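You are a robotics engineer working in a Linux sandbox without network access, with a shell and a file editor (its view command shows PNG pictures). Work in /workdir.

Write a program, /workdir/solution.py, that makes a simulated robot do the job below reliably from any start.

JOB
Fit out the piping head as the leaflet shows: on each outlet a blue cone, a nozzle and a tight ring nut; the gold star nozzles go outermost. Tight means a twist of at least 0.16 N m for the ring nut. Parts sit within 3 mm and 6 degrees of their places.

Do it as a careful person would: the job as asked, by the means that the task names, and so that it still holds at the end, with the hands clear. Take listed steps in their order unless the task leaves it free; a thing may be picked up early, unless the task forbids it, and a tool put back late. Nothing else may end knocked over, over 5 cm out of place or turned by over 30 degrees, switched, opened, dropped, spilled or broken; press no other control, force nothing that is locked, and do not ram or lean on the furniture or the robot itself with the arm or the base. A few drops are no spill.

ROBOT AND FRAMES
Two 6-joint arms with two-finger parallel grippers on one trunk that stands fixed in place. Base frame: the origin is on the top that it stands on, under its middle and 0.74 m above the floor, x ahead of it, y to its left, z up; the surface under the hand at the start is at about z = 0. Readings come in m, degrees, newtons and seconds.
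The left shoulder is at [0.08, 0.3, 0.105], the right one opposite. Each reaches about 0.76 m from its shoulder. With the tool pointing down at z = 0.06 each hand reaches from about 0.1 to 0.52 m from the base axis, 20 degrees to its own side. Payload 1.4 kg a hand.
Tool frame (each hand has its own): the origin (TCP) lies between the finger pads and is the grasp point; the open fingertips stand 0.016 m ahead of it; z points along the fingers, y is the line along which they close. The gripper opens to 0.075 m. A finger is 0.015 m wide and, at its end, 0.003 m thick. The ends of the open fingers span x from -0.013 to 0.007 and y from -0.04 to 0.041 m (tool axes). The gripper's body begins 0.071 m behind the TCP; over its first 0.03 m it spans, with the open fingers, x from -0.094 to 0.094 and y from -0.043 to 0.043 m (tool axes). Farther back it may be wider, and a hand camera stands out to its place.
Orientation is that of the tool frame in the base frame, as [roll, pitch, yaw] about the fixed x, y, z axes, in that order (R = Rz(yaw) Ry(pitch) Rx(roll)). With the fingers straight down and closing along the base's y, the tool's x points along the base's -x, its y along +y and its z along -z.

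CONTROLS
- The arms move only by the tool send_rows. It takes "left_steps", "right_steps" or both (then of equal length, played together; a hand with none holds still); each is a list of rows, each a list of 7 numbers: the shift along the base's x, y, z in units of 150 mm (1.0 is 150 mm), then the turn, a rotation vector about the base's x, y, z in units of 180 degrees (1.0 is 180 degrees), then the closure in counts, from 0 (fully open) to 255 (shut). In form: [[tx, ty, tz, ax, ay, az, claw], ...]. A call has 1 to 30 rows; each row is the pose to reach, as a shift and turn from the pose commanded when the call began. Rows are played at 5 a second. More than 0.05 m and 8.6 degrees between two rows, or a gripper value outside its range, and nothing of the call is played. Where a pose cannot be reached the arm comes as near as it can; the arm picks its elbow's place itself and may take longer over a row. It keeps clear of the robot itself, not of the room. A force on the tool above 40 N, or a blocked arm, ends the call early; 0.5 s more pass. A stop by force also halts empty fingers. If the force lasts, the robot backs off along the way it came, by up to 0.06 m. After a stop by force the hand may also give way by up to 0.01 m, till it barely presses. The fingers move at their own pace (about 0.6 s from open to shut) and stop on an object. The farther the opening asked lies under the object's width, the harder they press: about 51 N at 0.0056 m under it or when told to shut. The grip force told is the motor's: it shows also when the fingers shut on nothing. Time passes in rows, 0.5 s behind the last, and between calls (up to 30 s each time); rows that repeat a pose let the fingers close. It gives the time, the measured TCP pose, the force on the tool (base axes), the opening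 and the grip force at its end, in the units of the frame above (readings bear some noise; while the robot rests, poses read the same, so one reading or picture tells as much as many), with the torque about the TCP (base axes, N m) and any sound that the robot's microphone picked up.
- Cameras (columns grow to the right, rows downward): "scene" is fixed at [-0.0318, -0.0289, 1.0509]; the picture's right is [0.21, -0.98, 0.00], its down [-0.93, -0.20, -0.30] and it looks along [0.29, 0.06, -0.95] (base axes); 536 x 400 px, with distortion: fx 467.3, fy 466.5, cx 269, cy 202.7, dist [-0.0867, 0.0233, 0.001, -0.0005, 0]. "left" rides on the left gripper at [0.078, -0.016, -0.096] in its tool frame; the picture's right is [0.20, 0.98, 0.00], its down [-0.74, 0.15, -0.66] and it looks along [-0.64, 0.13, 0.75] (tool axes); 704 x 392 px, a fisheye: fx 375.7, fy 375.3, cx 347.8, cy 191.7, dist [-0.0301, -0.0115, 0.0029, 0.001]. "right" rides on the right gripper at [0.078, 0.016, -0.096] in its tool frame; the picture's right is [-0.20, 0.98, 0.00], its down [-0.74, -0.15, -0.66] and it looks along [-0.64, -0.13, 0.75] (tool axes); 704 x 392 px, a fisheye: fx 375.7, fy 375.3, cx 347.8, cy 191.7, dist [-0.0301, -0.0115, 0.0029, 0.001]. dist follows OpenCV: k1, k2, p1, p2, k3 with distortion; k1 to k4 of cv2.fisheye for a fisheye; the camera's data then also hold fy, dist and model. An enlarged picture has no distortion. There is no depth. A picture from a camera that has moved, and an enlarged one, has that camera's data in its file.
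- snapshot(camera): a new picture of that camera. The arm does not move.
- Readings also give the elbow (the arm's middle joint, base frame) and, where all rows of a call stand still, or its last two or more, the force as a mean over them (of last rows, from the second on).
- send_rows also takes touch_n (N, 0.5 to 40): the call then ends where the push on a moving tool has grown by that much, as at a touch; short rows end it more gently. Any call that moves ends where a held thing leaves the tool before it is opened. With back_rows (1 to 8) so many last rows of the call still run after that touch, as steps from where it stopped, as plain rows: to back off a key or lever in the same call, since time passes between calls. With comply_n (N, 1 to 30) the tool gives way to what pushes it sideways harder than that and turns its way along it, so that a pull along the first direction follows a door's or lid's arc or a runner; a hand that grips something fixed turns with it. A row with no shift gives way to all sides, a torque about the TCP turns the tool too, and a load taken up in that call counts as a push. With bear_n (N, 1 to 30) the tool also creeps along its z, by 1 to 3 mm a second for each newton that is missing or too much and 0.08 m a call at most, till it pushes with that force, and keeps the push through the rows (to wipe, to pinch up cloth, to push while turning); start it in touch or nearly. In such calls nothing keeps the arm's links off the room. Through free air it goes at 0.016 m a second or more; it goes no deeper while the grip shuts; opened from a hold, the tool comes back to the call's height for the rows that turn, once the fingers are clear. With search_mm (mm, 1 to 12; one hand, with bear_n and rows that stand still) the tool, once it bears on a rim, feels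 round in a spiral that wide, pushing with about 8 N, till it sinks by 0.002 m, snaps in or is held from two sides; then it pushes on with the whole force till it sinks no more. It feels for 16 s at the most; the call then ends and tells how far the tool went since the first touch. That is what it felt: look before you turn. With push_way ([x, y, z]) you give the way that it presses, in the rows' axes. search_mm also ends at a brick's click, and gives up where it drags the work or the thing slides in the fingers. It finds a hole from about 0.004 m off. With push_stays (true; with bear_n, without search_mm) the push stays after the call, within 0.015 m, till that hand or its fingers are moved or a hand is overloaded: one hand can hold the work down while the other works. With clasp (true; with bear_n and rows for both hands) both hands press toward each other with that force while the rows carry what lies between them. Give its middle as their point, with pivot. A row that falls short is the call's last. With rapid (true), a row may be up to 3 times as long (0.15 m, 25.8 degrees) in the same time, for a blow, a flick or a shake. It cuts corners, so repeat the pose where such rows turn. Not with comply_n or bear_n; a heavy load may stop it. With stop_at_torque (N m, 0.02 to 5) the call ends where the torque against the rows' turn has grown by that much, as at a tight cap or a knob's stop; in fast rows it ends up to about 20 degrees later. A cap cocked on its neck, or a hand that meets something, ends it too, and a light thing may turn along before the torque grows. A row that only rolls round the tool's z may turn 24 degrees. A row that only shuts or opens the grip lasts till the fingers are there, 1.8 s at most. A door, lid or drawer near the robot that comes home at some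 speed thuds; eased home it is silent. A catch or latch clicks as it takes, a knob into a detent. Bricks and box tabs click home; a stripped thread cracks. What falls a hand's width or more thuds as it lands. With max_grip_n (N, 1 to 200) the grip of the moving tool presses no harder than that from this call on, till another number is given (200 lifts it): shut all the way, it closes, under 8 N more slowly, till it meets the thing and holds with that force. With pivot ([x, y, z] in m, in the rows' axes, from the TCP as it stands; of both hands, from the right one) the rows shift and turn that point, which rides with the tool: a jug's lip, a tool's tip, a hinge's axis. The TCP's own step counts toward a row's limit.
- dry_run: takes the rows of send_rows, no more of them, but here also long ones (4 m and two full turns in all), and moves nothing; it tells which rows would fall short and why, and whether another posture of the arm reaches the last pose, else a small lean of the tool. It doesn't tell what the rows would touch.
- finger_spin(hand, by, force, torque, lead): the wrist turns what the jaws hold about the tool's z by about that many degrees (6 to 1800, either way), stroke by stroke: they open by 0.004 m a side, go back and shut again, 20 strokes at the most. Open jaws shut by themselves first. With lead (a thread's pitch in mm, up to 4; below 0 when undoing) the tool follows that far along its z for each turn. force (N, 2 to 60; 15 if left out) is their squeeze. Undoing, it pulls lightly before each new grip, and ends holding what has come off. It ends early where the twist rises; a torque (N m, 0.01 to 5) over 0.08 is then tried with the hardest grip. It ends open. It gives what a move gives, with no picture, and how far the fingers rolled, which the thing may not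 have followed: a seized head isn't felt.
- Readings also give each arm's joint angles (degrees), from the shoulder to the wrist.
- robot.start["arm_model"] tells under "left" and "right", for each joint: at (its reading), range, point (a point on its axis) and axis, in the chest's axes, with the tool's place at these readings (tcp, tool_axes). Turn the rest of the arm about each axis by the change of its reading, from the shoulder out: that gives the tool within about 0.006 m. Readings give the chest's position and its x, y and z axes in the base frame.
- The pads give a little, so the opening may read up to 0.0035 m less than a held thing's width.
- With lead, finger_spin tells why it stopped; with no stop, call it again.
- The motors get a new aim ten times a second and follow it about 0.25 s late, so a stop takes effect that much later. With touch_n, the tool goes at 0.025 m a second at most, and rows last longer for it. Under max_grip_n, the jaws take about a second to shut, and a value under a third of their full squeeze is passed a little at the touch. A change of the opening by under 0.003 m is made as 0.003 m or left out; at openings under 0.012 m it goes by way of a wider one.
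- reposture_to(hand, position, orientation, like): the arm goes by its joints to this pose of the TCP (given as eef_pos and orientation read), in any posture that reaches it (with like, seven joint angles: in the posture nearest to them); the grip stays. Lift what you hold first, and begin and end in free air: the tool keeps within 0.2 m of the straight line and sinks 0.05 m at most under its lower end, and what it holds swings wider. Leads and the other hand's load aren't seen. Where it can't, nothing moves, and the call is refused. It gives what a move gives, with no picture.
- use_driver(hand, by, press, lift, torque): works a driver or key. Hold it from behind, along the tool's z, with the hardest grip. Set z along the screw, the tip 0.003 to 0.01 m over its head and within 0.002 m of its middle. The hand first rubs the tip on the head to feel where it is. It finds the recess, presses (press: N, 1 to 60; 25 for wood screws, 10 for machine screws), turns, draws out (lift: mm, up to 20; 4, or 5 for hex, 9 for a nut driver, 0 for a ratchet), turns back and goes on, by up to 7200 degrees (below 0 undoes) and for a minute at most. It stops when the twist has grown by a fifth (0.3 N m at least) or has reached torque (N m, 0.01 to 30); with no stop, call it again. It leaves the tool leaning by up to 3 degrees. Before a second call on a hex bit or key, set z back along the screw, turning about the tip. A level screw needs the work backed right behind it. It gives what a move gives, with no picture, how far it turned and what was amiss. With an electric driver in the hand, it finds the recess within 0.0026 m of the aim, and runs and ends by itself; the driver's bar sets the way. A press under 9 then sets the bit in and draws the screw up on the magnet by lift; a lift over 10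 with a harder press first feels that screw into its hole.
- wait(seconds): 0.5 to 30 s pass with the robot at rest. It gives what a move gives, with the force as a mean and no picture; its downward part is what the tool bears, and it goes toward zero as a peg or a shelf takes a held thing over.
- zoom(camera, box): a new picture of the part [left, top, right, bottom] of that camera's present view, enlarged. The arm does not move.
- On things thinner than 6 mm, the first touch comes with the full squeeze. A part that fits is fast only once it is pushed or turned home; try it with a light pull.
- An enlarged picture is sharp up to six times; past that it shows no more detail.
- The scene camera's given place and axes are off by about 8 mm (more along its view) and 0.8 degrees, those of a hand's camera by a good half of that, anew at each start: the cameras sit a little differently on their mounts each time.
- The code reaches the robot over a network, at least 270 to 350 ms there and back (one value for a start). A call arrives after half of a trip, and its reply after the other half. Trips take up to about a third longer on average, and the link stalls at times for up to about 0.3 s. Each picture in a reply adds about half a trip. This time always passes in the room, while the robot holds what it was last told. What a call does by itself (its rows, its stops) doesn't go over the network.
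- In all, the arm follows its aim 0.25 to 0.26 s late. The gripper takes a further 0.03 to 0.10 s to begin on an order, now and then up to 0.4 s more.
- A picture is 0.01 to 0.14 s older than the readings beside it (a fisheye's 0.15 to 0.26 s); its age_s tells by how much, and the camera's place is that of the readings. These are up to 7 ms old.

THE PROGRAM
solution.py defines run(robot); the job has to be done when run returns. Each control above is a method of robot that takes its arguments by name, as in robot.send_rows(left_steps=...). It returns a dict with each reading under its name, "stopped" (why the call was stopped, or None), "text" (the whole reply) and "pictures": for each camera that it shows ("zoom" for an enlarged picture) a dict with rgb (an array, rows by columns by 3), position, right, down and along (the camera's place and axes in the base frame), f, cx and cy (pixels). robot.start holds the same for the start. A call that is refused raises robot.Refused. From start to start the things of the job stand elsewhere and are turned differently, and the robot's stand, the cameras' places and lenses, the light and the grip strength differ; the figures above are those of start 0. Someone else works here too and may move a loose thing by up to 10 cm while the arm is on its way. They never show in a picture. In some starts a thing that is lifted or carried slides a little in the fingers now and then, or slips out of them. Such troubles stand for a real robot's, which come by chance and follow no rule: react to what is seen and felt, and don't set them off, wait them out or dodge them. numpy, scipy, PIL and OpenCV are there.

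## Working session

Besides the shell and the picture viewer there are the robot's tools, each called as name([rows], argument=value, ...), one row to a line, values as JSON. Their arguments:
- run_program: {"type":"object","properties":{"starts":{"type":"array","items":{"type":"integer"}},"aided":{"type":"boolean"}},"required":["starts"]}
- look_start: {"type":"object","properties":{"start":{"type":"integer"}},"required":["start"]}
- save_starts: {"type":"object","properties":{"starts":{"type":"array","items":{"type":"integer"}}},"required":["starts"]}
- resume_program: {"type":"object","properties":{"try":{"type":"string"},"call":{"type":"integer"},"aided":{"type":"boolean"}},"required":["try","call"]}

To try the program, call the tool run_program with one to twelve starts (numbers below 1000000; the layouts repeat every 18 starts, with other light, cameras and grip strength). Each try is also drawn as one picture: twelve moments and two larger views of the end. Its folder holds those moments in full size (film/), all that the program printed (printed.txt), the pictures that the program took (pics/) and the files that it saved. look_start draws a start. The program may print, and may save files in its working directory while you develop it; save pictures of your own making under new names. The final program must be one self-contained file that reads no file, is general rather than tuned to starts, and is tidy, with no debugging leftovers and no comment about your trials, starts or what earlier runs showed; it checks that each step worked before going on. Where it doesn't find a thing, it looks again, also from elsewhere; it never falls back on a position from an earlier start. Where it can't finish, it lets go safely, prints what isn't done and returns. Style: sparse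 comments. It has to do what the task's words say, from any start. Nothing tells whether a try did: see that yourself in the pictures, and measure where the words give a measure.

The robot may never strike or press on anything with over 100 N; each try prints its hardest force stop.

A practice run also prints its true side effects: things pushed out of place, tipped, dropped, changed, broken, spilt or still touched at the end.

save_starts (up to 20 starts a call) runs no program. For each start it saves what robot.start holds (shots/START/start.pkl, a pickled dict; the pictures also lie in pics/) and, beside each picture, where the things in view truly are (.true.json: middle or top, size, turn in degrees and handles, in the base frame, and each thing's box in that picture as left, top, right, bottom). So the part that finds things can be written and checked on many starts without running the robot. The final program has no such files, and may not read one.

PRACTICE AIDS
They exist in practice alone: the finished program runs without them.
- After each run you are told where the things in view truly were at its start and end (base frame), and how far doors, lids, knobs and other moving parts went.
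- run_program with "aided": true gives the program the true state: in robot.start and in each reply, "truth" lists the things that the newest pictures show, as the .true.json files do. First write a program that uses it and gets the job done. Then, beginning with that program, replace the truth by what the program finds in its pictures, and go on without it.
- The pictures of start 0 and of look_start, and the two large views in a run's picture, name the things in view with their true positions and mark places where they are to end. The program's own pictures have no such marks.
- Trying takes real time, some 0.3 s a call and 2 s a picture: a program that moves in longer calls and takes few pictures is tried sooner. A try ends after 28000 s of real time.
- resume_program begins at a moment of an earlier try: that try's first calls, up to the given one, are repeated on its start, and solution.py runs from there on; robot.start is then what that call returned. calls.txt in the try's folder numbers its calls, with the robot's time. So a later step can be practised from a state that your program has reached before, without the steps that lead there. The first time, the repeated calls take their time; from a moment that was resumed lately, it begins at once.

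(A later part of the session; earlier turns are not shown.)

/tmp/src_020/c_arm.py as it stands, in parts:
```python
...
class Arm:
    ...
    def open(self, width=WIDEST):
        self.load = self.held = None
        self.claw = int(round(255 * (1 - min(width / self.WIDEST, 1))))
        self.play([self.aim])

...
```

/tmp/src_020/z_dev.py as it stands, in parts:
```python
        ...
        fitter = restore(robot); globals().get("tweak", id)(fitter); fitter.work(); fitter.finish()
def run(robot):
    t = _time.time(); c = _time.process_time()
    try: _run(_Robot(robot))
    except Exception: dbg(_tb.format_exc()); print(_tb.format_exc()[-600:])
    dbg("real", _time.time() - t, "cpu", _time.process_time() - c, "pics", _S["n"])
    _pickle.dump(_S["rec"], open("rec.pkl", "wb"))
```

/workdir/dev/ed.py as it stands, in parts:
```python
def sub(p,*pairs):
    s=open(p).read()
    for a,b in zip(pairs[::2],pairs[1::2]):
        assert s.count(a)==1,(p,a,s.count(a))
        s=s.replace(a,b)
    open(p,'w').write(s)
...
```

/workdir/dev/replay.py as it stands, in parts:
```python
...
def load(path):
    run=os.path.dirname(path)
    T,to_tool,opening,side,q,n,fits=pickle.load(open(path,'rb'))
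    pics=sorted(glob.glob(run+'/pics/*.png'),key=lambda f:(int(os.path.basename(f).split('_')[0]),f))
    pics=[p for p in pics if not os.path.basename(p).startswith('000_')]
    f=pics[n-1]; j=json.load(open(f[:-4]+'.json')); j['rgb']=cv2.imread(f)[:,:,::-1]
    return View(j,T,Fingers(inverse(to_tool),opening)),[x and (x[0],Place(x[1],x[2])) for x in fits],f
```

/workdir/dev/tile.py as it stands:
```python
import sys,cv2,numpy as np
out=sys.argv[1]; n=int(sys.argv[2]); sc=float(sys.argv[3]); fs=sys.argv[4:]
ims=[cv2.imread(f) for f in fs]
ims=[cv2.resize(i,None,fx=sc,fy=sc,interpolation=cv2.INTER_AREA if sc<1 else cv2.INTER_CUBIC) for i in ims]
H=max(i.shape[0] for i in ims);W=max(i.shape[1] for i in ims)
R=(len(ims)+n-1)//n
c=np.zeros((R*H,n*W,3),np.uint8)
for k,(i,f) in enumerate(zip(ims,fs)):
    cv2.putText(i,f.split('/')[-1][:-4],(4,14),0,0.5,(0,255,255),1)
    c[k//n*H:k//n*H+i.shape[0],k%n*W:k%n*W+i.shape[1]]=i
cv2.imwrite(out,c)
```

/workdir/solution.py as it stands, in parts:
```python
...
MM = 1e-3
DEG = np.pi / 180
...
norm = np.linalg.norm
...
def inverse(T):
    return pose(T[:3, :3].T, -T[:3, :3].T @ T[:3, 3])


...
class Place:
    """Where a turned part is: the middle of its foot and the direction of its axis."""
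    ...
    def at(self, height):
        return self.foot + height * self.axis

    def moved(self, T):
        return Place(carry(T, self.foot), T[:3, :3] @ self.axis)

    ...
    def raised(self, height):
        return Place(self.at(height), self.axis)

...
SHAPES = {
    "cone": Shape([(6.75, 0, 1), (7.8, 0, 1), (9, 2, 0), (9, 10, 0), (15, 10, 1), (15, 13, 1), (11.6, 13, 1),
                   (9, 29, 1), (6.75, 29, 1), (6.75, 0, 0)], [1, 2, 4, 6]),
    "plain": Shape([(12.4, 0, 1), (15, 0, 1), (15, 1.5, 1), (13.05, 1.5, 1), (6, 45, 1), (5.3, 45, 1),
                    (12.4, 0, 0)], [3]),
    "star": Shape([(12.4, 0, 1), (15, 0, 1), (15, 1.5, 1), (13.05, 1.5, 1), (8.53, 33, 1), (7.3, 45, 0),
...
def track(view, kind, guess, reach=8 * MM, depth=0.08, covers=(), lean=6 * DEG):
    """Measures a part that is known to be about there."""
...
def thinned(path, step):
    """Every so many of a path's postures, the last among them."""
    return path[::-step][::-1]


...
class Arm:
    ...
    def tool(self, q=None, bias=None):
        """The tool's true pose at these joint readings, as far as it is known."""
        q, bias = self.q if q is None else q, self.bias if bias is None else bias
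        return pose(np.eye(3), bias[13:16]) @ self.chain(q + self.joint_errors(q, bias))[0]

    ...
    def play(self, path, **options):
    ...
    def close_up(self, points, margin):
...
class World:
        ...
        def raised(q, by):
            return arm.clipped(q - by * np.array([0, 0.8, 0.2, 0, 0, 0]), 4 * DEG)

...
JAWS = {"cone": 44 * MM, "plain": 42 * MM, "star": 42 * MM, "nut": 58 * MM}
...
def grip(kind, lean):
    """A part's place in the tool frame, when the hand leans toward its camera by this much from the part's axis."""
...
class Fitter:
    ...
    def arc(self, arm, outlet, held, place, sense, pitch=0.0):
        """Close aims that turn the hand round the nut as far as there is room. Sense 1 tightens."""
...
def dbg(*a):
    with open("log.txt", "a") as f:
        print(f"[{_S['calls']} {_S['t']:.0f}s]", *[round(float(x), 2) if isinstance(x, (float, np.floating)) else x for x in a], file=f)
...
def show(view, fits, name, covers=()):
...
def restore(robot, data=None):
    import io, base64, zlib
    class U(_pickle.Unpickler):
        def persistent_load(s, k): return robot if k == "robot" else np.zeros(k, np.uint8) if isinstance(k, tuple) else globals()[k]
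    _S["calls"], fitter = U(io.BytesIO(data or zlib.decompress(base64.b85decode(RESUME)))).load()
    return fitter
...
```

```bash
cd /workdir; for s in 94 112; do echo == $s; n=$(grep -n "SETBACK" runs/020_start$s/log.txt | head -1 | cut -d: -f1); m=$(head -$n runs/020_start$s/log.txt | grep -n STEP | tail -1 | cut -d: -f1); sed -n "${m},$((n+1))p" runs/020_start$s/log.txt | cut -c1-150 | tail -45; done
```

```text
== 94
[489 808s] STEP nut [310.4  12.9  21.4] 0.0 to 2
[489 808s] plan left lean 12.0 pick 0.9 mount 1.39 detour inf [-49.   24.9  79.8  63.4   4.2  21. ]
[489 808s]   route 3 0.45 [15.2 50. ]
[490 818s]   route 1 0.26 [50.  27.6]
[491 818s]   route 1 0.26 [50.  27.6]
[496 828s]   see nut 0.61 1.0 [311.1  12.3  22.7] [ 0.7 -0.5  1.3] [ 0.9 -0.  57.3]
[498 832s]   servo [8.2 3.2] [-1.6  2.1 -2.6] [-0.2  0.5 -0.2  0.7 -0.5 -0.2] [0.2 1.  1.3 1.2 1.3 1.1 0.3 1.6 0.6 1.7 1.5 1.4]
[499 833s]   servo [7.2 1.9] [ 0.4 -1.2  2. ] [-0.3 -0.1 -0.3  0.1 -0.5 -0.3] [0.2 1.  1.3 1.4 1.3 1.1 0.3 1.6 0.9 1.7 1.5 1.4]
[500 833s]   see nut 0.62 1.0 [310.7  12.   22.4] [ 0.1 -0.6  0.6] [ 0.8  0.1 57.3]
[501 835s]   servo [7.  1.2] [ 0.2 -0.6  1.3] [-0.2 -0.4  0.4 -0.5 -0.4 -0.2] [0.2 1.  1.3 1.5 1.3 1.2 0.3 1.6 1.  1.7 1.5 1.4]
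[503 838s]   servo [8.  1.9 1.1] [ 0.7 -0.3  0.9] [-0.2  0.6 -1.2  1.1 -0.5 -0. ] [0.2 1.  1.3 1.3 1.3 1.2 0.2 1.8 1.  1.8 1.5 1.4]
[505 842s]   servo [9.8] [ 0.3 -0.8  0.8] [-0.1  0.7 -1.3  1.1 -0.1  0. ] [0.2 1.  1.2 1.3 1.3 1.2 0.2 1.8 1.  1.7 1.5 1.4]
[506 843s]   servo [9.3] [-2.9  2.8 -4.9] [-0.1 -0.   1.2 -0.5 -0.1 -0. ] [0.2 1.3 1.2 1.3 1.3 1.2 0.3 1.8 1.  1.4 1.5 1.4]
[507 845s]   servo [13.7] [ 1.  -0.2 -0.9] [ 0.1  0.3 -0.3  0.1 -0.1  0.1] [0.2 1.3 1.3 1.3 1.3 1.2 0.2 1.8 1.  1.6 1.5 1.4]
[508 845s]   grip 0.59 0.96 change [2.5 0.2 0.5] 0.37 w 42.9
[508 845s]   route 3 0.2 [34.9  5.2]
[509 845s]   route 3 0.2 [34.9  5.2]
[512 852s]   grip 0.66 0.96 change [-0.   0.   0.1] 0.05 w 42.9
[512 852s]   under 0.72 0.49 [ 1.3 -1.  -0.7]
[512 852s]   outlet plain 0.73 0.92 [222.9  64.   61.8] [ 0.3 -1.1 -0.7] [ 0.5  0.6 57.3]
[514 856s]   servo [7.9 3.3] [-0.4 -0.3 -0.3] [-0.1  0.2 -0.1  0.1 -0.   0.1] [0.2 1.4 1.3 1.3 1.3 1.2 0.3 1.8 1.3 1.6 1.5 1.3]
[515 857s]   servo [8.1 1.2] [-0.9  0.6  0.6] [-0.1 -0.2  0.1  0.1 -0.   0.3] [0.2 1.3 1.3 1.3 1.3 1.2 0.4 1.8 1.2 1.6 1.5 1.2]
[517 860s]   servo [8.5 3.2] [ 0.1 -0.1 -1.9] [-0.1  0.   0.4 -0.4 -0.1 -0.1] [0.2 1.3 1.6 1.2 1.3 1.2 0.4 1.8 0.9 1.6 1.5 1.2]
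[518 861s]   servo [7.2 1.9] [-1.7  0.8 -0.6] [-0.2 -0.   0.2  0.2 -0.1 -0.2] [0.2 1.3 1.6 1.3 1.3 1.2 0.4 1.8 0.8 1.6 1.5 1.2]
[519 862s]   servo [8.3 1. ] [-0.3 -0.2  1.3] [-0.1 -0.2 -0.1  0.1 -0.2 -0.1] [0.2 1.3 1.6 1.5 1.3 1.2 0.4 1.8 1.  1.6 1.5 1.2]
[520 864s]   servo [9.4 1. ] [-0.7 -0.5  0.6] [-0.2 -0.5  0.4 -0.4 -0.2 -0.3] [0.2 1.3 1.6 1.6 1.3 1.2 0.5 1.8 1.  1.6 1.5 1.2]
[521 864s]   grip 0.46 0.96 change [ 0.1 -0.  -0.1] 0.13 w 42.9
[524 868s]   servo [1.  1.2 0.9 0.7] [-0.4  0.5  0. ] [-0.1 -0.5  0.5 -0.4 -0.1 -0.1] [0.2 1.3 1.6 1.6 1.3 1.2 0.6 1.9 1.  1.6 1.5 1.2]
[525 869s]   servo [3.5] [-0.7  0.4 -2.2] [-0.2  1.  -0.6  0.7 -0.1 -0.1] [0.2 1.3 1.6 1.8 1.3 1.2 0.6 1.6 1.  1.6 1.5 1.2]
[526 870s]   servo [2.4] [ 0.4 -1.   1.8] [-0.1 -0.2 -0.2  0.  -0.1 -0.2] [0.2 1.2 1.6 1.8 1.3 1.2 0.6 1.6 1.1 1.6 1.5 1.2]
[528 875s]   pressed [-0.4  1.3 -0. ] -0.43
[530 879s]   stroke 94.5 92.71 False [-0.14, 0.07, 0.08]
[534 886s] SETBACK a nut is not to be seen on its outlet
[536 890s]   servo [9.7] [ 1.3 -1.8  6.8] [-0.1  0.4 -2.   1.7 -0.2 -0. ] [0.2 1.2 1.1 1.8 1.3 1.2 0.6 1.6 1.1 1.1 1.5 1.2]
== 112
[663 1125s] STEP nut [347.1 176.8  21. ] 0.0 to 1
[663 1125s] plan left lean 12.0 pick 0.98 mount 1.4 detour inf [-23.3  10.4  99.6  57.8   3.   16.1]
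[663 1125s]   route 3 0.28 [19.3 28.6]
[664 1125s]   route 3 0.28 [19.3 28.7]
[669 1136s]   see nut 0.61 1.0 [347.2 175.6  21.8] [ 0.  -1.1  0.8] [ 0.8  0.2 57.3]
[670 1139s]   servo [8.3 2. ] [-1.7  1.  -0.6] [-0.1 -0.6  0.9 -0.5 -0.3 -0.1] [0.2 1.7 0.6 1.8 1.4 1.  0.5 1.2 1.4 1.  1.4 1.4]
[672 1141s]   servo [8.3 3.7 1. ] [-0.1  0.1 -1.4] [-0.1  0.4 -0.2  0.2 -0.2 -0.1] [0.2 1.7 0.6 1.5 1.4 1.  0.5 1.4 1.2 1.  1.4 1.4]
[673 1141s]   see nut 0.55 1.0 [346.6 175.5  21.2] [-0.6 -0.5 -0. ] [ 0.8  0.2 57.3]
[674 1144s]   servo [6.  1.1] [0.4 0.4 1.4] [ 0.  -0.2 -0.   0.1 -0.2 -0.2] [0.2 1.7 0.6 1.7 1.4 1.  0.5 1.4 1.4 1.  1.4 1.4]
[678 1148s]   servo [7.  1.5 1.9 1.7] [0.4 0.1 0.2] [-0.1  0.8 -1.1  1.1 -0.2 -0.1] [0.3 1.7 0.6 1.4 1.4 1.  0.5 1.5 1.4 1.2 1.4 1.4]
[680 1152s]   servo [9.9] [0.1 0.4 0.6] [ 0.  -0.6  0.6 -0.6 -0.   0.1] [0.3 1.4 0.9 1.4 1.4 1.  0.5 1.5 1.4 1.5 1.4 1.4]
[681 1154s]   servo [9.5] [ 0.3  0.2 -0.4] [ 0.   0.2 -0.1  0.1 -0.1 -0.1] [0.3 1.4 0.9 1.4 1.4 1.1 0.5 1.5 1.4 1.6 1.4 1.4]
[682 1155s]   servo [10.2] [-0.2  0.5 -0.7] [ 0.1  0.2 -0.   0.1  0.  -0. ] [0.3 1.5 0.9 1.4 1.4 1.1 0.5 1.5 1.4 1.5 1.4 1.4]
[683 1155s]   grip 0.57 0.92 change [ 0.1 -0.4 -0.1] 0.12 w 42.3
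[683 1155s]   route 3 0.2 [38.6  5.3]
[684 1155s]   route 3 0.2 [38.6  5.3]
[687 1162s]   grip 0.6 0.92 change [-0.  -0.   0.1] 0.08 w 42.3
[687 1162s]   under 0.56 0.54 [-0.9  0.2 -0.2]
[687 1162s]   outlet plain 0.67 0.89 [224.3 133.9  62. ] [ 0.3 -1.  -0.1] [ 0.3  0.7 57.3]
[688 1165s]   servo [8.  1.7] [-0.4 -0.2  2.1] [-0.1 -0.8  0.2 -0.2  0.   0.4] [0.3 1.2 0.9 1.4 1.4 1.1 0.5 1.5 1.4 1.5 1.4 1.2]
[689 1166s]   servo [8.1 0.7] [0.4 0.4 0.3] [ 0.1 -0.6  0.5 -0.4  0.   0.2] [0.3 1.1 0.9 1.4 1.4 1.1 0.5 1.5 1.4 1.5 1.4 1.1]
[691 1169s]   servo [8.5 3.2] [ 0.1 -0.4 -1.9] [-0.1 -0.1  0.5 -0.6 -0.  -0.1] [0.3 1.1 1.  1.4 1.4 1.1 0.6 1.4 1.1 1.5 1.4 1.1]
[692 1170s]   servo [7.1 0.9] [-0.9  0.2 -0.2] [-0.1 -0.1  0.1  0.1 -0.  -0.1] [0.3 1.1 1.  1.5 1.4 1.1 0.6 1.4 1.1 1.5 1.4 1.1]
[693 1171s]   servo [8.3 1.1] [-0.7  0.8 -0. ] [-0.  -0.3  0.2  0.  -0.1 -0.1] [0.3 1.1 1.  1.6 1.4 1.1 0.6 1.4 1.1 1.5 1.4 1.1]
[694 1172s]   servo [8.4 0.9] [-0.4 -0.3  0.9] [-0.2 -0.5  0.2 -0.2 -0.1 -0.1] [0.2 1.1 1.  1.7 1.4 1.1 0.6 1.4 1.2 1.5 1.4 1.1]
[695 1172s]   grip 0.45 0.92 change [ 0.1 -0.  -0.1] 0.06 w 42.3
[698 1177s]   servo [0.9 1.3 1.  0.5] [-0.2  0.5  0.2] [-0.1 -0.2  0.1 -0.  -0.1 -0.1] [0.2 1.1 1.  1.7 1.4 1.1 0.5 1.4 1.2 1.8 1.4 1. ]
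[699 1178s]   servo [3.6] [-0.8  0.6  0.3] [-0.1 -0.2  0.1  0.1 -0.1 -0.1] [0.2 1.1 1.  1.9 1.4 1.2 0.5 1.4 1.3 1.8 1.4 1. ]
[700 1179s]   servo [3.9] [ 0.8 -1.7  1. ] [-0.2  0.7 -0.8  0.4 -0.1 -0.1] [0.2 1.1 1.  1.7 1.4 1.2 0.5 1.6 1.3 1.8 1.4 1. ]
[702 1184s]   pressed [-1.6 -0.3  0. ] 1.21
[704 1188s]   stroke 87.0 85.74 False [-0.09, -0.04, 0.08]
[708 1194s] SETBACK a nut is not to be seen on its outlet
[710 1198s]   servo [9.7] [-1.   1.4  2.7] [-0.1  0.3 -0.8  1.3 -0.3 -0.1] [0.2 1.1 0.8 1.7 1.4 1.2 0.5 1.6 1.3 1.3 1.4 1. ]
```

```bash
cd /workdir && ls runs/020_start94 | grep -E "d_05[2-9].*jpg" | tr '\n' ' '; ls runs/020_start112 | grep -E "d_0(69|7[0-6]).*jpg" | tr '\n' ' '; python3 dev/tile.py /tmp/t.png 2 0.9 runs/020_start94/d_0521_grip.jpg runs/020_start94/d_0534_*.jpg runs/020_start112/d_0695_grip.jpg runs/020_start112/d_0708_*.jpg; grep -n -A32 "^def looks_right" src/b_vision.py
```

```text
d_0521_grip.jpg d_0534_nonut.jpg d_0543_seek.jpg d_0550_locate.jpg d_0553_locate.jpg d_0560_grip.jpg d_0565_grip.jpg d_0565_outlet.jpg d_0573_grip.jpg d_0585_nut.jpg d_0594_nut.jpg d_0695_grip.jpg d_0708_nonut.jpg d_0717_seek.jpg d_0720_seek.jpg d_0723_seek.jpg d_0726_seek.jpg d_0729_seek.jpg d_0732_seek.jpg d_0735_seek.jpg d_0740_seek.jpg d_0744_seek.jpg d_0748_seek.jpg d_0751_seek.jpg d_0754_seek.jpg d_0757_seek.jpg d_0760_seek.jpg d_0763_seek.jpg d_0767_seek.jpg 233:def looks_right(fit, expected=False):
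234-    """Whether the colours suit the part. Metal mirrors its surroundings, so less is asked of an expected nozzle."""
235-    wall, mouth, around = appearance(fit)
236-    if fit.kind == "cone":
237-        return bool(is_blue(wall) or is_blue(fit.view.colour(circle(fit.place.at(13 * MM), fit.place.axis, 13 * MM))))
238-    if fit.kind == "nut":
239-        return bool(wall.max() < 0.5 * around.max() and wall.max() < 1.9 * wall.min() + 10)
240-    if expected and fit.quality > 0.5:
241-        return not is_blue(wall)
242-    if fit.kind == "star":
243-        return bool(is_gold(wall))
244-    hollow = fit.place.axis[2] < 0.5 or not mouth.max() > 0.7 * around.max()
245-    return bool(hollow and not is_blue(wall) and not is_gold(wall) and wall.max() > 0.3 * around.max())
246-
247-
248-def ranked(matches):
249-    return sorted(matches, key=lambda found: -found[0])
250-
251-
252-def best_of(fits):
253-    return max(filter(None, fits), key=lambda fit: fit.quality, default=None)
254-
255-
256-def track(view, kind, guess, reach=8 * MM, depth=0.08, covers=(), lean=6 * DEG):
257-    """Measures a part that is known to be about there."""
258-    def polish(places):
259-        return [refine(view, kind, place, covers, lean, depth == 0, guess.axis) for place in places]
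260-
261-    fit = best_of(polish([guess, *(place for _, place in match(view, SHAPES[kind], guess, reach, depth, covers, 4))]))
262-    return fit and best_of([fit, *polish(fit.place.raised(by) for by in (-1.5 * MM, 1.5 * MM))])
263-
264-
265-def search(view, kind, middle, axes, reach=10 * MM, depth=0.12):
```

View /tmp/t.png

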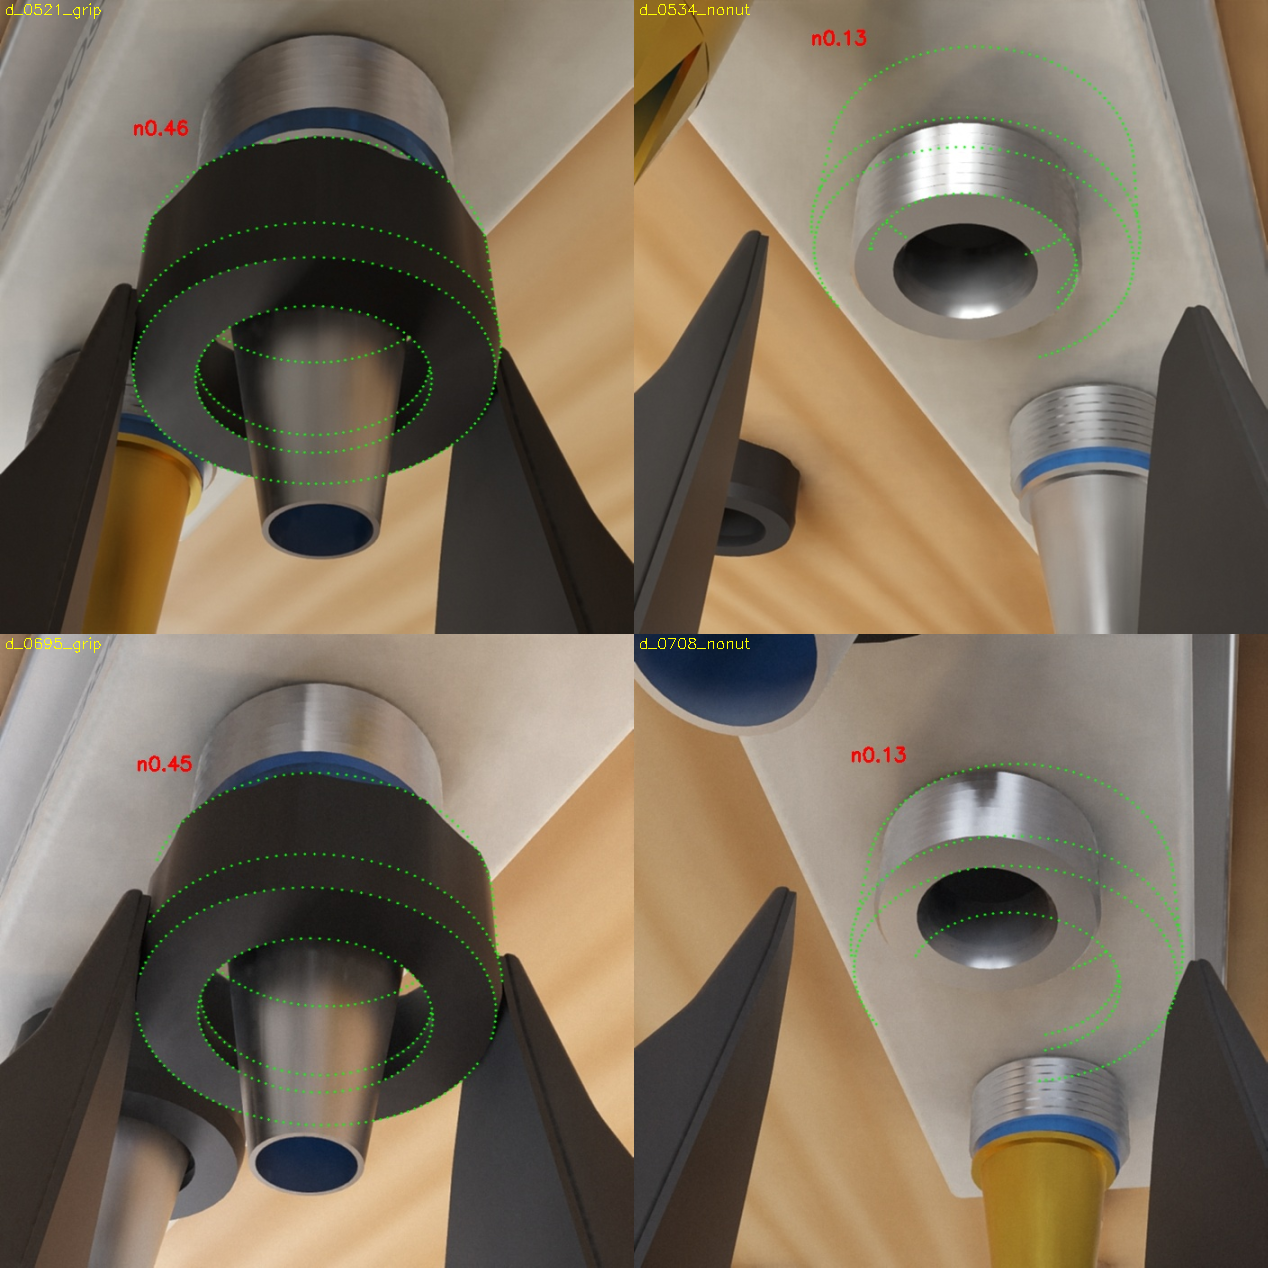

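```bash
cd /workdir; cat > /tmp/r.py <<'E'
import pickle,sys,numpy as np
np.set_printoptions(precision=2,suppress=True,linewidth=200)
for s,a,b in (('020_start94',524,537),('020_start112',698,711)):
    print(s)
    for c,side,aim,q,f,t,w in pickle.load(open(f'runs/{s}/rec.pkl','rb')):
        if a<=c<=b: print(c,np.degrees(q),np.degrees(aim-q),f,t,w)
E
python3 /tmp/r.py; sed -n '526,536p' runs/020_start94/calls.txt | cut -c1-200
```

```text
020_start94
524 [-55.68   2.82  93.95  71.54   3.15  16.76] [ 0.38  0.23 -0.06  1.01  0.06  0.13] [0.8, -0.8, 0.1] [-0.07, -0.04, 0.01] 0.0429
525 [-55.78   4.37  93.9   71.48   3.1   16.64] [ 0.21  1.36  0.03 -1.24  0.08  0.15] [-2.0, 2.2, -0.6] [0.07, 0.09, 0.02] 0.0429
526 [-55.72   3.44  95.19  69.66   3.13  16.61] [ 0.38 -1.08  1.24 -1.86 -0.    0.07] [2.5, -3.9, 2.3] [0.12, 0.06, 0.02] 0.0429
527 [-55.82   3.45  95.19  69.67   3.15  16.71] [ 0.1  -0.    0.   -0.01 -0.02 -0.1 ] [0.4, -0.6, -0.3] [0.03, 0.02, 0.02] 0.0429
528 [-55.7    3.21  96.17  69.08   2.98  16.65] [-0.03  0.41 -0.01 -0.57  0.15 -0.04] [1.3, -0.8, 0.7] [0.01, 0.01, 0.01] 0.0424
530 [-56.15   4.41  94.68  84.63  11.95 109.69] [-0.18  1.15 -0.56  0.65 -1.74  2.09] [-2.8, 3.8, -2.7] [-0.14, 0.07, 0.08] 0.0424
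531 [-56.21   4.35  94.72  84.61  12.09 111.08] [-0.12  1.2  -0.6   0.67 -1.88  0.7 ] [0.0, -1.4, 0.6] [-0.02, -0.02, 0.02] 0.0583
533 [ -54.18    5.53   93.13   86.19  -11.04 -108.76] [ 0.36  0.67 -0.23  0.38  1.45 -2.94] [-3.0, 5.3, -2.1] [-0.04, -0.14, -0.05] 0.0583
535 [ -54.18    5.51   93.11   86.54  -10.99 -111.17] [ 0.36  0.69 -0.21  0.03  1.4  -0.53] [-2.9, 3.9, -1.9] [-0.01, -0.06, -0.04] 0.0583
536 [ -54.27    5.55   88.33   91.36  -11.18 -111.18] [ 0.21  0.17  0.05  0.32  0.61 -0.14] [-2.1, 4.1, -3.0] [-0.04, -0.1, -0.03] 0.0583
537 [ -54.29    4.7    88.3    92.75  -11.2  -111.11] [ 0.08 -1.75  0.04  0.29  0.21 -0.12] [0.6, 0.0, -2.2] [-0.09, -0.01, -0.05] 0.0583
020_start112
698 [-45.68  -8.09 104.94  73.81   4.84  25.55] [0.26 0.07 0.07 1.17 0.07 0.19] [-0.4, -0.2, -0.7] [-0.09, -0.06, 0.02] 0.0423
699 [-45.72  -7.98 105.95  72.83   4.88  25.53] [ 0.12 -0.09  1.34 -2.08 -0.02 -0.73] [1.7, -1.6, 2.0] [0.06, 0.08, -0.04] 0.0423
700 [-45.84  -6.93 106.03  71.92   4.88  25.52] [ 0.16  1.7   0.32 -1.48 -0.01 -0.21] [-1.8, 1.6, 2.7] [0.07, -0.03, -0.02] 0.0423
701 [-45.83  -6.95 106.    71.97   4.88  25.53] [-0.02  0.02  0.03 -0.05 -0.   -0.02] [0.2, 0.0, 0.1] [0.01, 0.02, 0.02] 0.0423
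702 [-45.81  -7.15 106.4   72.11   5.15  25.48] [-0.04  0.4   0.62 -1.38 -0.27  0.03] [0.3, 0.3, 2.9] [-0.01, 0.03, -0.02] 0.043
704 [-46.51  -5.5  104.77  86.83  10.1  111.24] [-0.38  0.79  0.19 -0.26 -0.92  1.5 ] [-3.4, 2.6, 0.6] [-0.09, -0.04, 0.08] 0.043
705 [-46.68  -5.55 104.78  86.86  10.07 112.26] [-0.21  0.84  0.17 -0.29 -0.88  0.49] [-1.3, 1.5, 0.5] [-0.05, 0.0, 0.05] 0.0582
707 [ -42.61   -6.55  105.99   85.81  -10.46 -110.03] [ 0.19  0.39 -0.34  0.54  1.34 -2.21] [-2.2, 4.1, -1.6] [-0.01, -0.1, -0.06] 0.0582
709 [ -42.71   -6.44  105.78   86.14  -10.44 -111.65] [ 0.29  0.28 -0.14  0.2   1.32 -0.6 ] [-2.2, 3.8, -2.6] [0.0, -0.14, -0.08] 0.0582
710 [ -42.78   -6.5   102.09   90.62  -10.69 -111.67] [ 0.16  0.14 -0.49  0.79  0.65 -0.16] [-0.7, 4.3, -2.4] [-0.07, -0.06, -0.06] 0.0582
711 [ -42.78   -6.48   99.2    93.56  -10.67 -111.58] [-0.19  0.02 -0.41  0.63  0.17 -0.13] [-1.4, 3.2, -2.8] [-0.06, -0.04, -0.03] 0.0582
526 870.5 s send_rows
527 871.6 s send_rows
528 875.1 s send_rows
529 875.5 s dry_run
530 879.0 s send_rows
531 880.9 s send_rows
532 881.3 s dry_run
533 886.0 s send_rows
534 886.4 s zoom
535 888.2 s send_rows
536 889.5 s send_rows
```

```bash
cd /workdir && for s in 94 112; do echo == $s; grep -E "STEP|SETBACK|new |moved" runs/020_start$s/log.txt | cut -c1-130 | tail -32; done; ls runs/020_start94/film runs/020_start112/film | tr '\n' ' '; python3 dev/tile.py /tmp/t.png 2 0.95 runs/020_start94/d_0543_seek.jpg runs/020_start112/d_0717_seek.jpg runs/020_start112/d_0720_seek.jpg runs/020_start112/d_0723_seek.jpg
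```

```text
== 94
[44 71s] STEP cone [148.2  25.9  28.1] 0.47 to 2
[82 149s] STEP cone [ 245.1 -205.5   26.8] 0.0 to 3
[120 213s] STEP cone [ 96.  416.2  15.2] 109.02 to 0
[190 305s]   moved cone [-2.   7.5 -1. ]
[190 305s] STEP cone [185.3 451.3  27.5] 55.96 to 0
[227 366s] STEP cone [110.8 354.5  15.8] 109.33 to 1
[263 434s] STEP cone [304.9 324.6  27.4] 109.57 to 1
[295 497s] STEP cone [184.4 442.8  29.4] 53.65 to 1
[330 561s] STEP star [360.3  47.2  34.2] 0.0 to 3
[370 621s] STEP star [418.6 232.1  34. ] 0.0 to 0
[409 680s] STEP plain [393.2 284.3  34.1] 0.0 to 1
[448 740s] STEP plain [388.5 -85.2  34.6] 0.0 to 2
[489 808s] STEP nut [310.4  12.9  21.4] 0.0 to 2
[534 886s] SETBACK a nut is not to be seen on its outlet
[543 899s]   new nut [111.5  66.1  19. ] [1.  0.1 0. ] 0.57
[543 899s] STEP nut [ 337.4 -301.3   16.7] 23.74 to 3
[646 1103s] STEP nut [344.5 176.   20.8] 0.0 to 1
[750 1299s] STEP nut [365.6 382.5  20.5] 0.0 to 0
[845 1480s] STEP nut [111.5  66.3  18.4] 89.83 to 2
[853 1511s] SETBACK a nut is not where it was seen
[863 1544s]   new nut [116.5  63.3  22.9] [ 1.   0.1 -0. ] 0.43
[863 1544s] STEP nut [116.5  63.3  22.9] 90.55 to 2
[869 1570s] SETBACK a nut is not where it was seen
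[879 1594s]   new nut [115.   67.6  23.7] [ 1.   0.1 -0. ] 0.49
[879 1594s] STEP nut [115.   67.6  23.7] 90.42 to 2
[913 1685s]   moved nut [ -6.5   3.5 -10.3]
[913 1685s] STEP nut [179.9 446.1  20.9] 0.0 to 2
[938 1732s] SETBACK a cone no longer sits on its outlet
[952 1760s]   moved nut [ 1.5 -6.4 -8.6]
== 112
[44 70s] STEP cone [148.5  25.9  29.3] 1.14 to 2
[81 145s] STEP cone [ 245.9 -206.6   26.7] 0.0 to 3
[118 207s] STEP cone [ 94.7 421.7  14.2] 107.56 to 0
[162 251s]   moved cone [ 5.3 -5.1  6.9]
[187 296s]   moved cone [-5.6 -4.9  1.2]
[187 296s] STEP cone [184.4 438.   31.3] 55.37 to 0
[223 356s] STEP cone [113.3 357.4  18.8] 107.11 to 1
[258 429s]   moved cone [-2.  -0.3 -6.4]
[258 429s] STEP cone [187.8 444.3  30.9] 55.19 to 1
[292 486s] STEP star [360.9  46.2  34.1] 0.0 to 3
[329 542s] STEP star [421.5 232.5  34. ] 0.0 to 0
[374 607s] STEP plain [395.6 285.4  34.5] 0.0 to 1
[412 663s] STEP plain [389.4 -85.3  34.3] 0.0 to 2
[452 728s] STEP nut [ 338.3 -301.2   16.9] 23.17 to 3
[553 922s] STEP nut [311.8  13.1  21.1] 0.0 to 2
[663 1125s] STEP nut [347.1 176.8  21. ] 0.0 to 1
[708 1194s] SETBACK a nut is not to be seen on its outlet
[789 1448s]   new nut [169.9  91.1  28.3] [ 0.2  0.  -1. ] 0.4
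[789 1448s] STEP nut [368.3 383.3  20.9] 0.0 to 0
[893 1640s] STEP nut [169.9  91.2  28. ] 167.88 to 1
[899 1662s] SETBACK a nut is not where it was seen
[911 1690s]   new nut [ 70.5 206.7  13. ] [-0.  -1.  -0.2] 0.67
[911 1690s] STEP nut [ 70.5 206.7  13. ] 100.45 to 1
[930 1714s] SETBACK no way to grasp a nut was found
[941 1771s]   new cone [-19.7 193.3  16.6] [0. 0. 1.] 0.65
[1009 1999s]   new nut [181.4  71.   29.8] [-1. -0.  0.] 0.64
[1009 1999s]   new nut [182.3  46.8  55.3] [-1. -0.  0.] 0.65
[1009 1999s] STEP nut [182.3  46.8  55.3] 88.02 to 1
[1016 2033s] SETBACK a nut is not where it was seen
[1018 2039s] STEP nut [181.4  71.   29.8] 87.93 to 1
[1027 2075s] SETBACK a nut is not where it was seen
runs/020_start112/film: 00_0s.png 01_51s.png 02_131s.png 03_227s.png 04_348s.png 05_546s.png 06_838s.png 07_1040s.png 08_1302s.png 09_1606s.png 10_2131s.png 11_2499s.png  runs/020_start94/film: 00_0s.png 01_49s.png 02_116s.png 03_199s.png 04_325s.png 05_506s.png 06_773s.png 07_963s.png 08_1194s.png 09_1469s.png 10_1829s.png 11_2161s.png 
```

View /tmp/t.png

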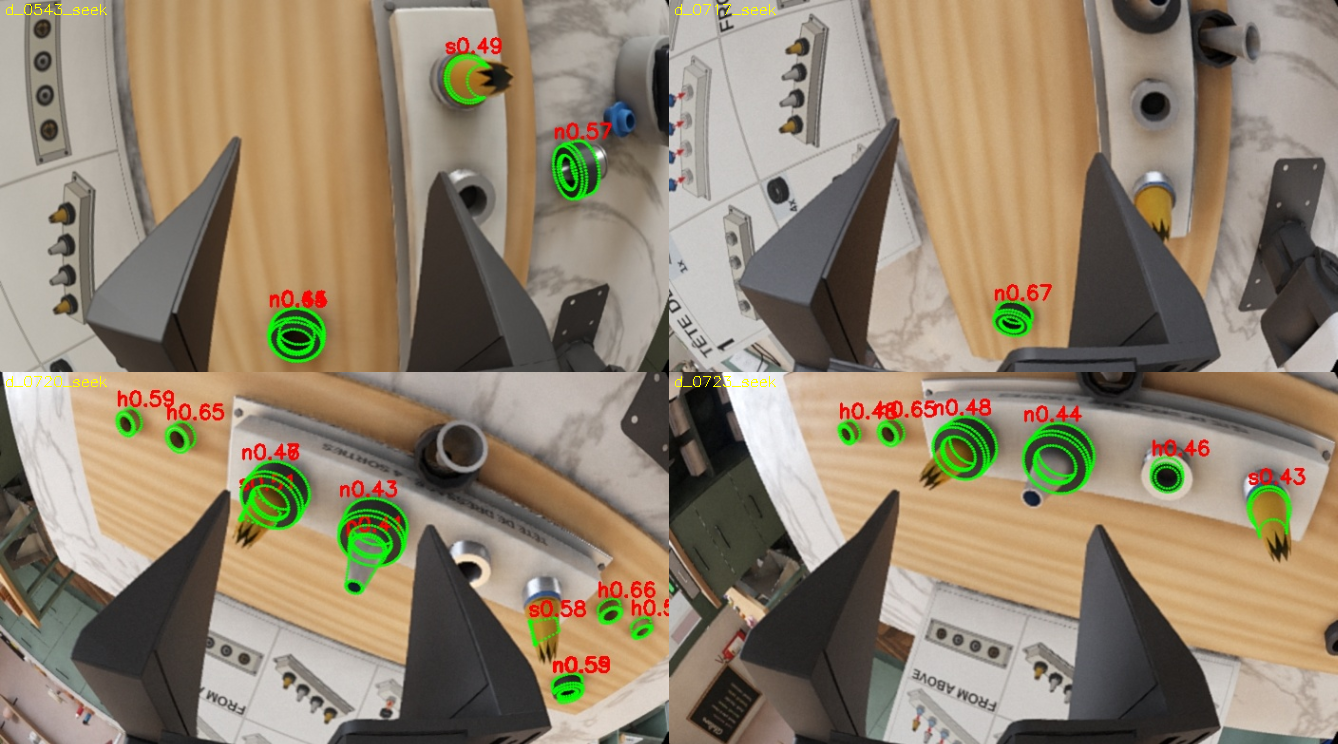

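```bash
cd /workdir && cat dev/build.py && python3 - <<'E'
import pickle
aim=[r[2] for r in pickle.load(open('runs/020_start94/rec.pkl','rb')) if r[0]==530][0]
open('/tmp/x94.py','w').write(f'''
def _run(robot):
    f = restore(robot); arm = f.arms[0]
    for a in f.arms: a.state = robot.start; a.aim = a.q
    arm.aim = np.array({aim.tolist()}); arm.claw = 255
    o = f.world.outlets[2]; o.filled = 3; o.nut = Place(np.array([.2229, .064, .0588]), f.world.head[:3, 2])
    f.world.things = [t for t in f.world.things if norm(t.middle - [.31, .013, .02]) > .02]
    held = grip("nut", 12 * DEG).raised(-MM)
    def look(n):
        v = arm.close_up(o.nut.at(14 * MM), 50 * MM)
        fit = track(v, "nut", o.nut, 10 * MM, 0.04, [(SHAPES["plain"], o.nut.raised(6 * MM))], 6 * DEG)
        show(v, [fit], n)
        if fit: dbg(n, fit.quality, "nut in tool", fit.place.moved(inverse(arm.tool())).at(9 * MM) / MM, fit.place.axis / DEG, fit.place.foot / MM, arm.q / DEG)
    look("a")
    place = Place((held.moved(arm.tool()).foot + o.nut.foot) / 2, o.nut.axis)
    arm.open(JAWS["nut"]); look("b")
    rows = thinned(f.arc(arm, o, held, place, -1), 8)
    for i in range(0, len(rows), 2):
        arm.play(rows[i:i + 2], rapid=True); look("c")
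''')
E
python3 dev/build.py /tmp/x94.py runs/020_start94/ck_0489.pkl
```

```text
import sys,glob,base64,zlib
final='final' in sys.argv
s=''.join(open(f).read() for f in sorted(glob.glob('/workdir/src/[a-y]_*.py')))
if final: s=''.join(l for l in s.splitlines(True) if not l.rstrip().endswith('#dbg')).rstrip()+'\n'
else: s+=''.join(open(f).read() if f.endswith('.py') else 'RESUME=%r\n'%base64.b85encode(zlib.compress(open(f,'rb').read())) for f in sys.argv[1:])+open('/workdir/src/z_dev.py').read()
compile(s,'solution.py','exec');open('/workdir/solution.py','w').write(s);print(len(s.splitlines()),'lines')
2145 lines
```

resume_program(try="020_start94", call=530)

```text
start 94: the program ran to its end; ended at 1951 s after 692 calls; force stops 0; side effects: head nut is still touched; picture: runs/021_start94/film.png
truly, at the start (base frame, m): piping head middle [0.226, 0.101, 0.036], turned -90.0 degrees; star nozzle middle [0.367, 0.048, 0.035], turned -178.0 degrees; blue cone middle [0.102, 0.419, 0.013], turned 33.0 degrees; plain nozzle middle [0.393, -0.084, 0.035], turned -28.0 degrees; blue cone middle [0.153, 0.025, 0.027], turned 15.0 degrees; plain nozzle middle [0.398, 0.287, 0.035], turned -9.0 degrees; blue cone middle [0.251, -0.206, 0.027], turned -108.0 degrees; star nozzle middle [0.425, 0.235, 0.035], turned 124.0 degrees; ring nut middle [0.369, 0.384, 0.021], turned -80.0 degrees; ring nut middle [0.349, 0.178, 0.021], turned 39.0 degrees; ring nut middle [0.315, 0.013, 0.021], turned -3.0 degrees; ring nut middle [0.343, -0.3, 0.017], turned -33.0 degrees; nozzle board middle [0.301, 0.101, 0.011], turned -90.0 degrees; piping head leaflet middle [0.565, 0.08, 0.133], turned -90.0 degrees
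truly, at the end (base frame, m): piping head middle [0.228, 0.098, 0.036], turned -90.0 degrees; star nozzle middle [0.228, -0.008, 0.086], turned 139.0 degrees; plain nozzle middle [0.227, 0.132, 0.086], turned -57.0 degrees; star nozzle middle [0.227, 0.203, 0.086], turned 109.0 degrees; ring nut middle [0.37, 0.383, 0.021], turned -80.0 degrees; ring nut middle [0.35, 0.177, 0.021], turned 39.0 degrees; ring nut middle [0.227, 0.06, 0.067], turned -91.0 degrees; ring nut middle [0.343, -0.304, 0.016], turned -35.0 degrees; nozzle board middle [0.301, 0.1, 0.011], turned -90.0 degrees; piping head leaflet middle [0.565, 0.08, 0.133], turned -90.0 degrees
n a row can; nothing moved
Setback: a move of the left arm was refused: row 1 steps farther than a row can; nothing moved
Setback: a move of the left arm was refused: row 1 steps farther than a row can; nothing moved
Setback: the left arm stopped: it does not follow its aim
Setback: a move of the left arm was refused: row 1 steps farther than a row can; nothing moved
Setback: a move of the left arm was refused: row 1 steps farther than a row can; nothing moved
Setback: a move of the left arm was refused: row 1 steps farther than a row can; nothing moved
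Setback: a move of the left arm was refused: row 1 steps farther than a row can; nothing moved
Setback: the left arm stopped: it does not follow its aim
Setback: a move of the left arm was refused: row 1 steps farther than a row can; nothing moved
Setback: a move of the left arm was refused: row 1 steps farther than a row can; nothing moved
Setback: a move of the left arm was refused: row 1 steps farther than a row can; nothing moved
Setback: a move of the left arm was refused: row 1 steps farther than a row can; nothing moved
Setback: the left arm stopped: it does not follow its aim
Setback: a move of the left arm was refused: row 1 steps farther than a row can; nothing moved
Setback: a move of the left arm was refused: row 1 steps farther than a row can; nothing moved
Setback: a move of the left arm was refused: row 1 steps farther than a row can; nothing moved
Setback: a move of the left arm was refused: row 1 steps farther than a row can; nothing moved
Setback: the left arm stopped: it does not follow its aim
Setback: a move of the left arm was refused: row 1 steps farther than a row can; nothing moved
Setback: a move of the left arm was refused: row 1 steps farther than a row can; nothing moved
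Setback: a move of the left arm was refused: row 1 steps farther than a row can; nothing moved
Setback: a move of the left arm was refused: row 1 steps farther than a row can; nothing moved
Setback: the left arm stopped: it does not follow its aim
Setback: a move of the left arm was refused: row 1 steps farther than a row can; nothing moved
Setback: a move of the left arm was refused: row 1 steps farther than a row can; nothing moved
Setback: a move of the left arm was refused: row 1 steps farther than a row can; nothing moved
Setback: a move of the left arm was refused: row 1 steps farther than a row can; nothing moved
Not done: outlet 1 lacks: nut; outlet 2 lacks: nut; outlet 3 lacks: nut; outlet 4 lacks: nut
```

```bash
cd /workdir && sed -i 's/^def _run(robot):/def experiment(robot):/' /tmp/x94.py && python3 - <<'E'
exec(open('dev/ed.py').read())
sub('src/z_dev.py',"def run(robot):\n    t = _time","_run = globals().get('experiment', _run)\ndef run(robot):\n    t = _time")
E
python3 dev/build.py /tmp/x94.py runs/020_start94/ck_0489.pkl; n=$(grep -n "does not follow" runs/020_start107/log.txt | head -1 | cut -d: -f1); sed -n "$((n-8)),$((n+8))p" runs/020_start107/log.txt | cut -c1-260
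```

```text
2146 lines
[565 926s]   nut 0.59 0.73 [ 172.9 -166.4   49.9] [ 0.   0.2 -0.7] [-13.6   0.1  55.7]
[568 930s]   servo [4.2 4.5 2.7] [ 0.4 -0.7  1.2] [-0.   1.5 -2.9  2.1 -0.1 -0.2] [0.4 1.9 0.7 2.  1.  0.5 0.6 1.  1.9 0.7 1.5 1.2]
[571 938s]   stroke 174.0 915.76 False [-0.29, -0.15, 0.03]
[575 945s]   nut 0.55 0.7 [ 172.8 -166.1   47.9] [-0.1  0.3 -2. ] [-13.5   0.   55.7]
[578 948s]   servo [5.2 4.4 4.1] [ 0.6 -1.8  2.6] [-0.1  1.5 -3.3  2.2 -0.3 -0.1] [0.5 1.9 0.7 2.  1.  0.5 0.6 1.  1.9 0.7 1.5 1. ]
[581 957s]   !! stopped in row 24 (left hand): the torque grew by the amount asked; the commanded pose is now the measured one ['stopped in row 24 (left hand): the torque grew by the amount asked; the commanded pose is now the measured one']
[581 957s]   stroke 177.0 1082.04 True [0.09, 0.03, -0.29]
[586 966s]   nut 0.57 0.73 [ 173.1 -166.7   47.8] [ 0.3 -0.6 -0.2] [-13.6   0.2  55.7]
[587 968s] SETBACK the left arm stopped: it does not follow its aim
[589 971s]   !! None ['left hand out of reach, approached as far as the arm can: row 1 (row 1: joint 4 at its end (1 is at the shoulder); short by 0.01 m and 1.0 degrees)']
[589 971s]   servo [7.2] [ 2.7 -2.4  3.2] [ 0.3 -0.9  0.9 -1.3  0.   0.3] [0.4 1.  0.9 1.1 0.9 0.7 0.4 1.  1.  0.9 0.9 0.8]
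[591 974s]   route 3 -0.01 [ 7.  19.7]
[592 974s]   route 3 0.12 [ 7.  19.7]
[595 986s]   nut 0.61 0.54 [ 173.7 -168.9   48.6] [-1.4 -0.5 -4.1] [-13.9  -0.   55.6]
[597 990s]   servo [7.8 4.3] [-1.1  1.2  0.6] [-0.2  1.6 -3.2  2.6 -0.3  0. ] [0.4 1.  0.9 1.4 0.9 0.7 0.5 1.  1.2 0.9 1.1 0.7]
[599 992s]   servo [8.6 6. ] [-0.4 -2.   1.4] [-0.2  1.  -2.   1.  -0.5 -0.3] [0.4 1.3 0.9 1.6 0.9 0.7 0.6 1.  1.4 1.1 1.1 0.8]
[600 993s]   servo [10.5  1.8] [-0.3  0.1  2.4] [-0.2  1.1 -2.4  1.9 -0.6 -0.5] [0.4 1.3 0.9 1.7 0.9 0.7 0.6 1.  1.5 1.1 1.1 0.9]
```

resume_program(try="020_start94", call=530)

```text
start 94: the program ran to its end; ended at 904 s after 24 calls; force stops 0; side effects: none; picture: runs/022_start94/film.png
truly, at the start (base frame, m): piping head middle [0.226, 0.101, 0.036], turned -90.0 degrees; star nozzle middle [0.367, 0.048, 0.035], turned -178.0 degrees; blue cone middle [0.102, 0.419, 0.013], turned 33.0 degrees; plain nozzle middle [0.393, -0.084, 0.035], turned -28.0 degrees; blue cone middle [0.153, 0.025, 0.027], turned 15.0 degrees; plain nozzle middle [0.398, 0.287, 0.035], turned -9.0 degrees; blue cone middle [0.251, -0.206, 0.027], turned -108.0 degrees; star nozzle middle [0.425, 0.235, 0.035], turned 124.0 degrees; ring nut middle [0.369, 0.384, 0.021], turned -80.0 degrees; ring nut middle [0.349, 0.178, 0.021], turned 39.0 degrees; ring nut middle [0.315, 0.013, 0.021], turned -3.0 degrees; ring nut middle [0.343, -0.3, 0.017], turned -33.0 degrees; nozzle board middle [0.301, 0.101, 0.011], turned -90.0 degrees; piping head leaflet middle [0.565, 0.08, 0.133], turned -90.0 degrees
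truly, at the end (base frame, m): piping head middle [0.226, 0.1, 0.036], turned -90.0 degrees; blue cone middle [0.225, 0.136, 0.065], turned 124.0 degrees; star nozzle middle [0.226, -0.005, 0.086], turned 139.0 degrees; blue cone middle [0.225, 0.205, 0.065], turned -90.0 degrees; plain nozzle middle [0.226, 0.064, 0.086], turned 2.0 degrees; plain nozzle middle [0.226, 0.135, 0.086], turned -57.0 degrees; blue cone middle [0.226, -0.005, 0.065], turned 8.0 degrees; star nozzle middle [0.225, 0.205, 0.086], turned 109.0 degrees; ring nut middle [0.369, 0.384, 0.021], turned -80.0 degrees; ring nut middle [0.349, 0.178, 0.021], turned 39.0 degrees; ring nut middle [0.226, 0.065, 0.066], turned -91.0 degrees; ring nut middle [0.343, -0.3, 0.017], turned -33.0 degrees; nozzle board middle [0.301, 0.101, 0.011], turned -90.0 degrees; piping head leaflet middle [0.565, 0.08, 0.133], turned -90.0 degrees
```

```bash
cd /workdir && cat runs/022_start94/log.txt | cut -c1-200; python3 dev/tile.py /tmp/t.png 4 0.5 runs/022_start94/d_*.jpg
```

```text
[490 0s] a 0.57 nut in tool [3.9 2.  8.8] [ 8.5 -0.4 56.7] [223.3  65.   62.7] [-56.2   4.4  94.7  84.6  12.  109.7]
[492 882s] b 0.6 nut in tool [ 2.4 -0.3 13.1] [ 0.3 -0.1 57.3] [221.2  65.3  59.1] [-56.2   4.3  94.7  84.6  12.1 111.1]
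[495 884s] c 0.61 nut in tool [ 0.1  2.8 13.2] [ 0.4  0.2 57.3] [222.   64.3  59.5] [-56.1   4.3  94.7  82.   12.3  93.7]
[497 886s] c 0.64 nut in tool [ 2.4  2.5 13. ] [ 0.3 -0.  57.3] [223.4  65.1  59.6] [-56.1   3.7  95.3  76.7  11.9  68.3]
[499 889s] c 0.64 nut in tool [ 0.9  2.7 13.7] [ 0.6  0.1 57.3] [223.3  65.1  59.8] [-55.7   2.5  96.6  71.9   9.   43.6]
[501 891s] c 0.61 nut in tool [ 0.1  2.7 13.3] [ 0.6  0.2 57.3] [223.7  65.2  59.7] [-55.4   2.5  96.8  69.4   4.7  21.6]
[503 893s] c 0.65 nut in tool [-2.3  2.6 13.6] [ 0.7  0.1 57.3] [224.2  65.8  59.5] [-54.9   2.6  96.9  68.9  -0.5  -3.1]
[505 895s] c 0.59 nut in tool [ 0.3  3.3 16.1] [ 0.8  0.4 57.3] [224.   66.5  59.2] [-54.7   2.7  96.2  70.2  -5.3 -24.7]
[507 897s] c 0.62 nut in tool [-2.3  3.3 16. ] [ 0.7  0.5 57.3] [224.3  66.7  59. ] [-54.6   3.3  95.5  73.4  -9.4 -48.3]
[509 899s] c 0.64 nut in tool [-3.6  2.2 15.7] [ 0.7  0.6 57.3] [223.7  67.2  59.2] [-54.3   4.3  94.4  78.3 -11.6 -72.2]
[511 901s] c 0.59 nut in tool [-4.8  0.7 15.6] [ 0.6  0.7 57.3] [222.3  67.4  59.2] [-54.4   5.4  93.3  83.7 -11.6 -96.6]
[513 903s] c 0.67 nut in tool [-3.   1.7 16.3] [ 0.8  0.7 57.3] [221.   67.1  59.1] [ -54.4    5.9   92.6   86.4  -11.3 -109.5]
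[513 903s] real 42.55 cpu 2.33 pics 12
```

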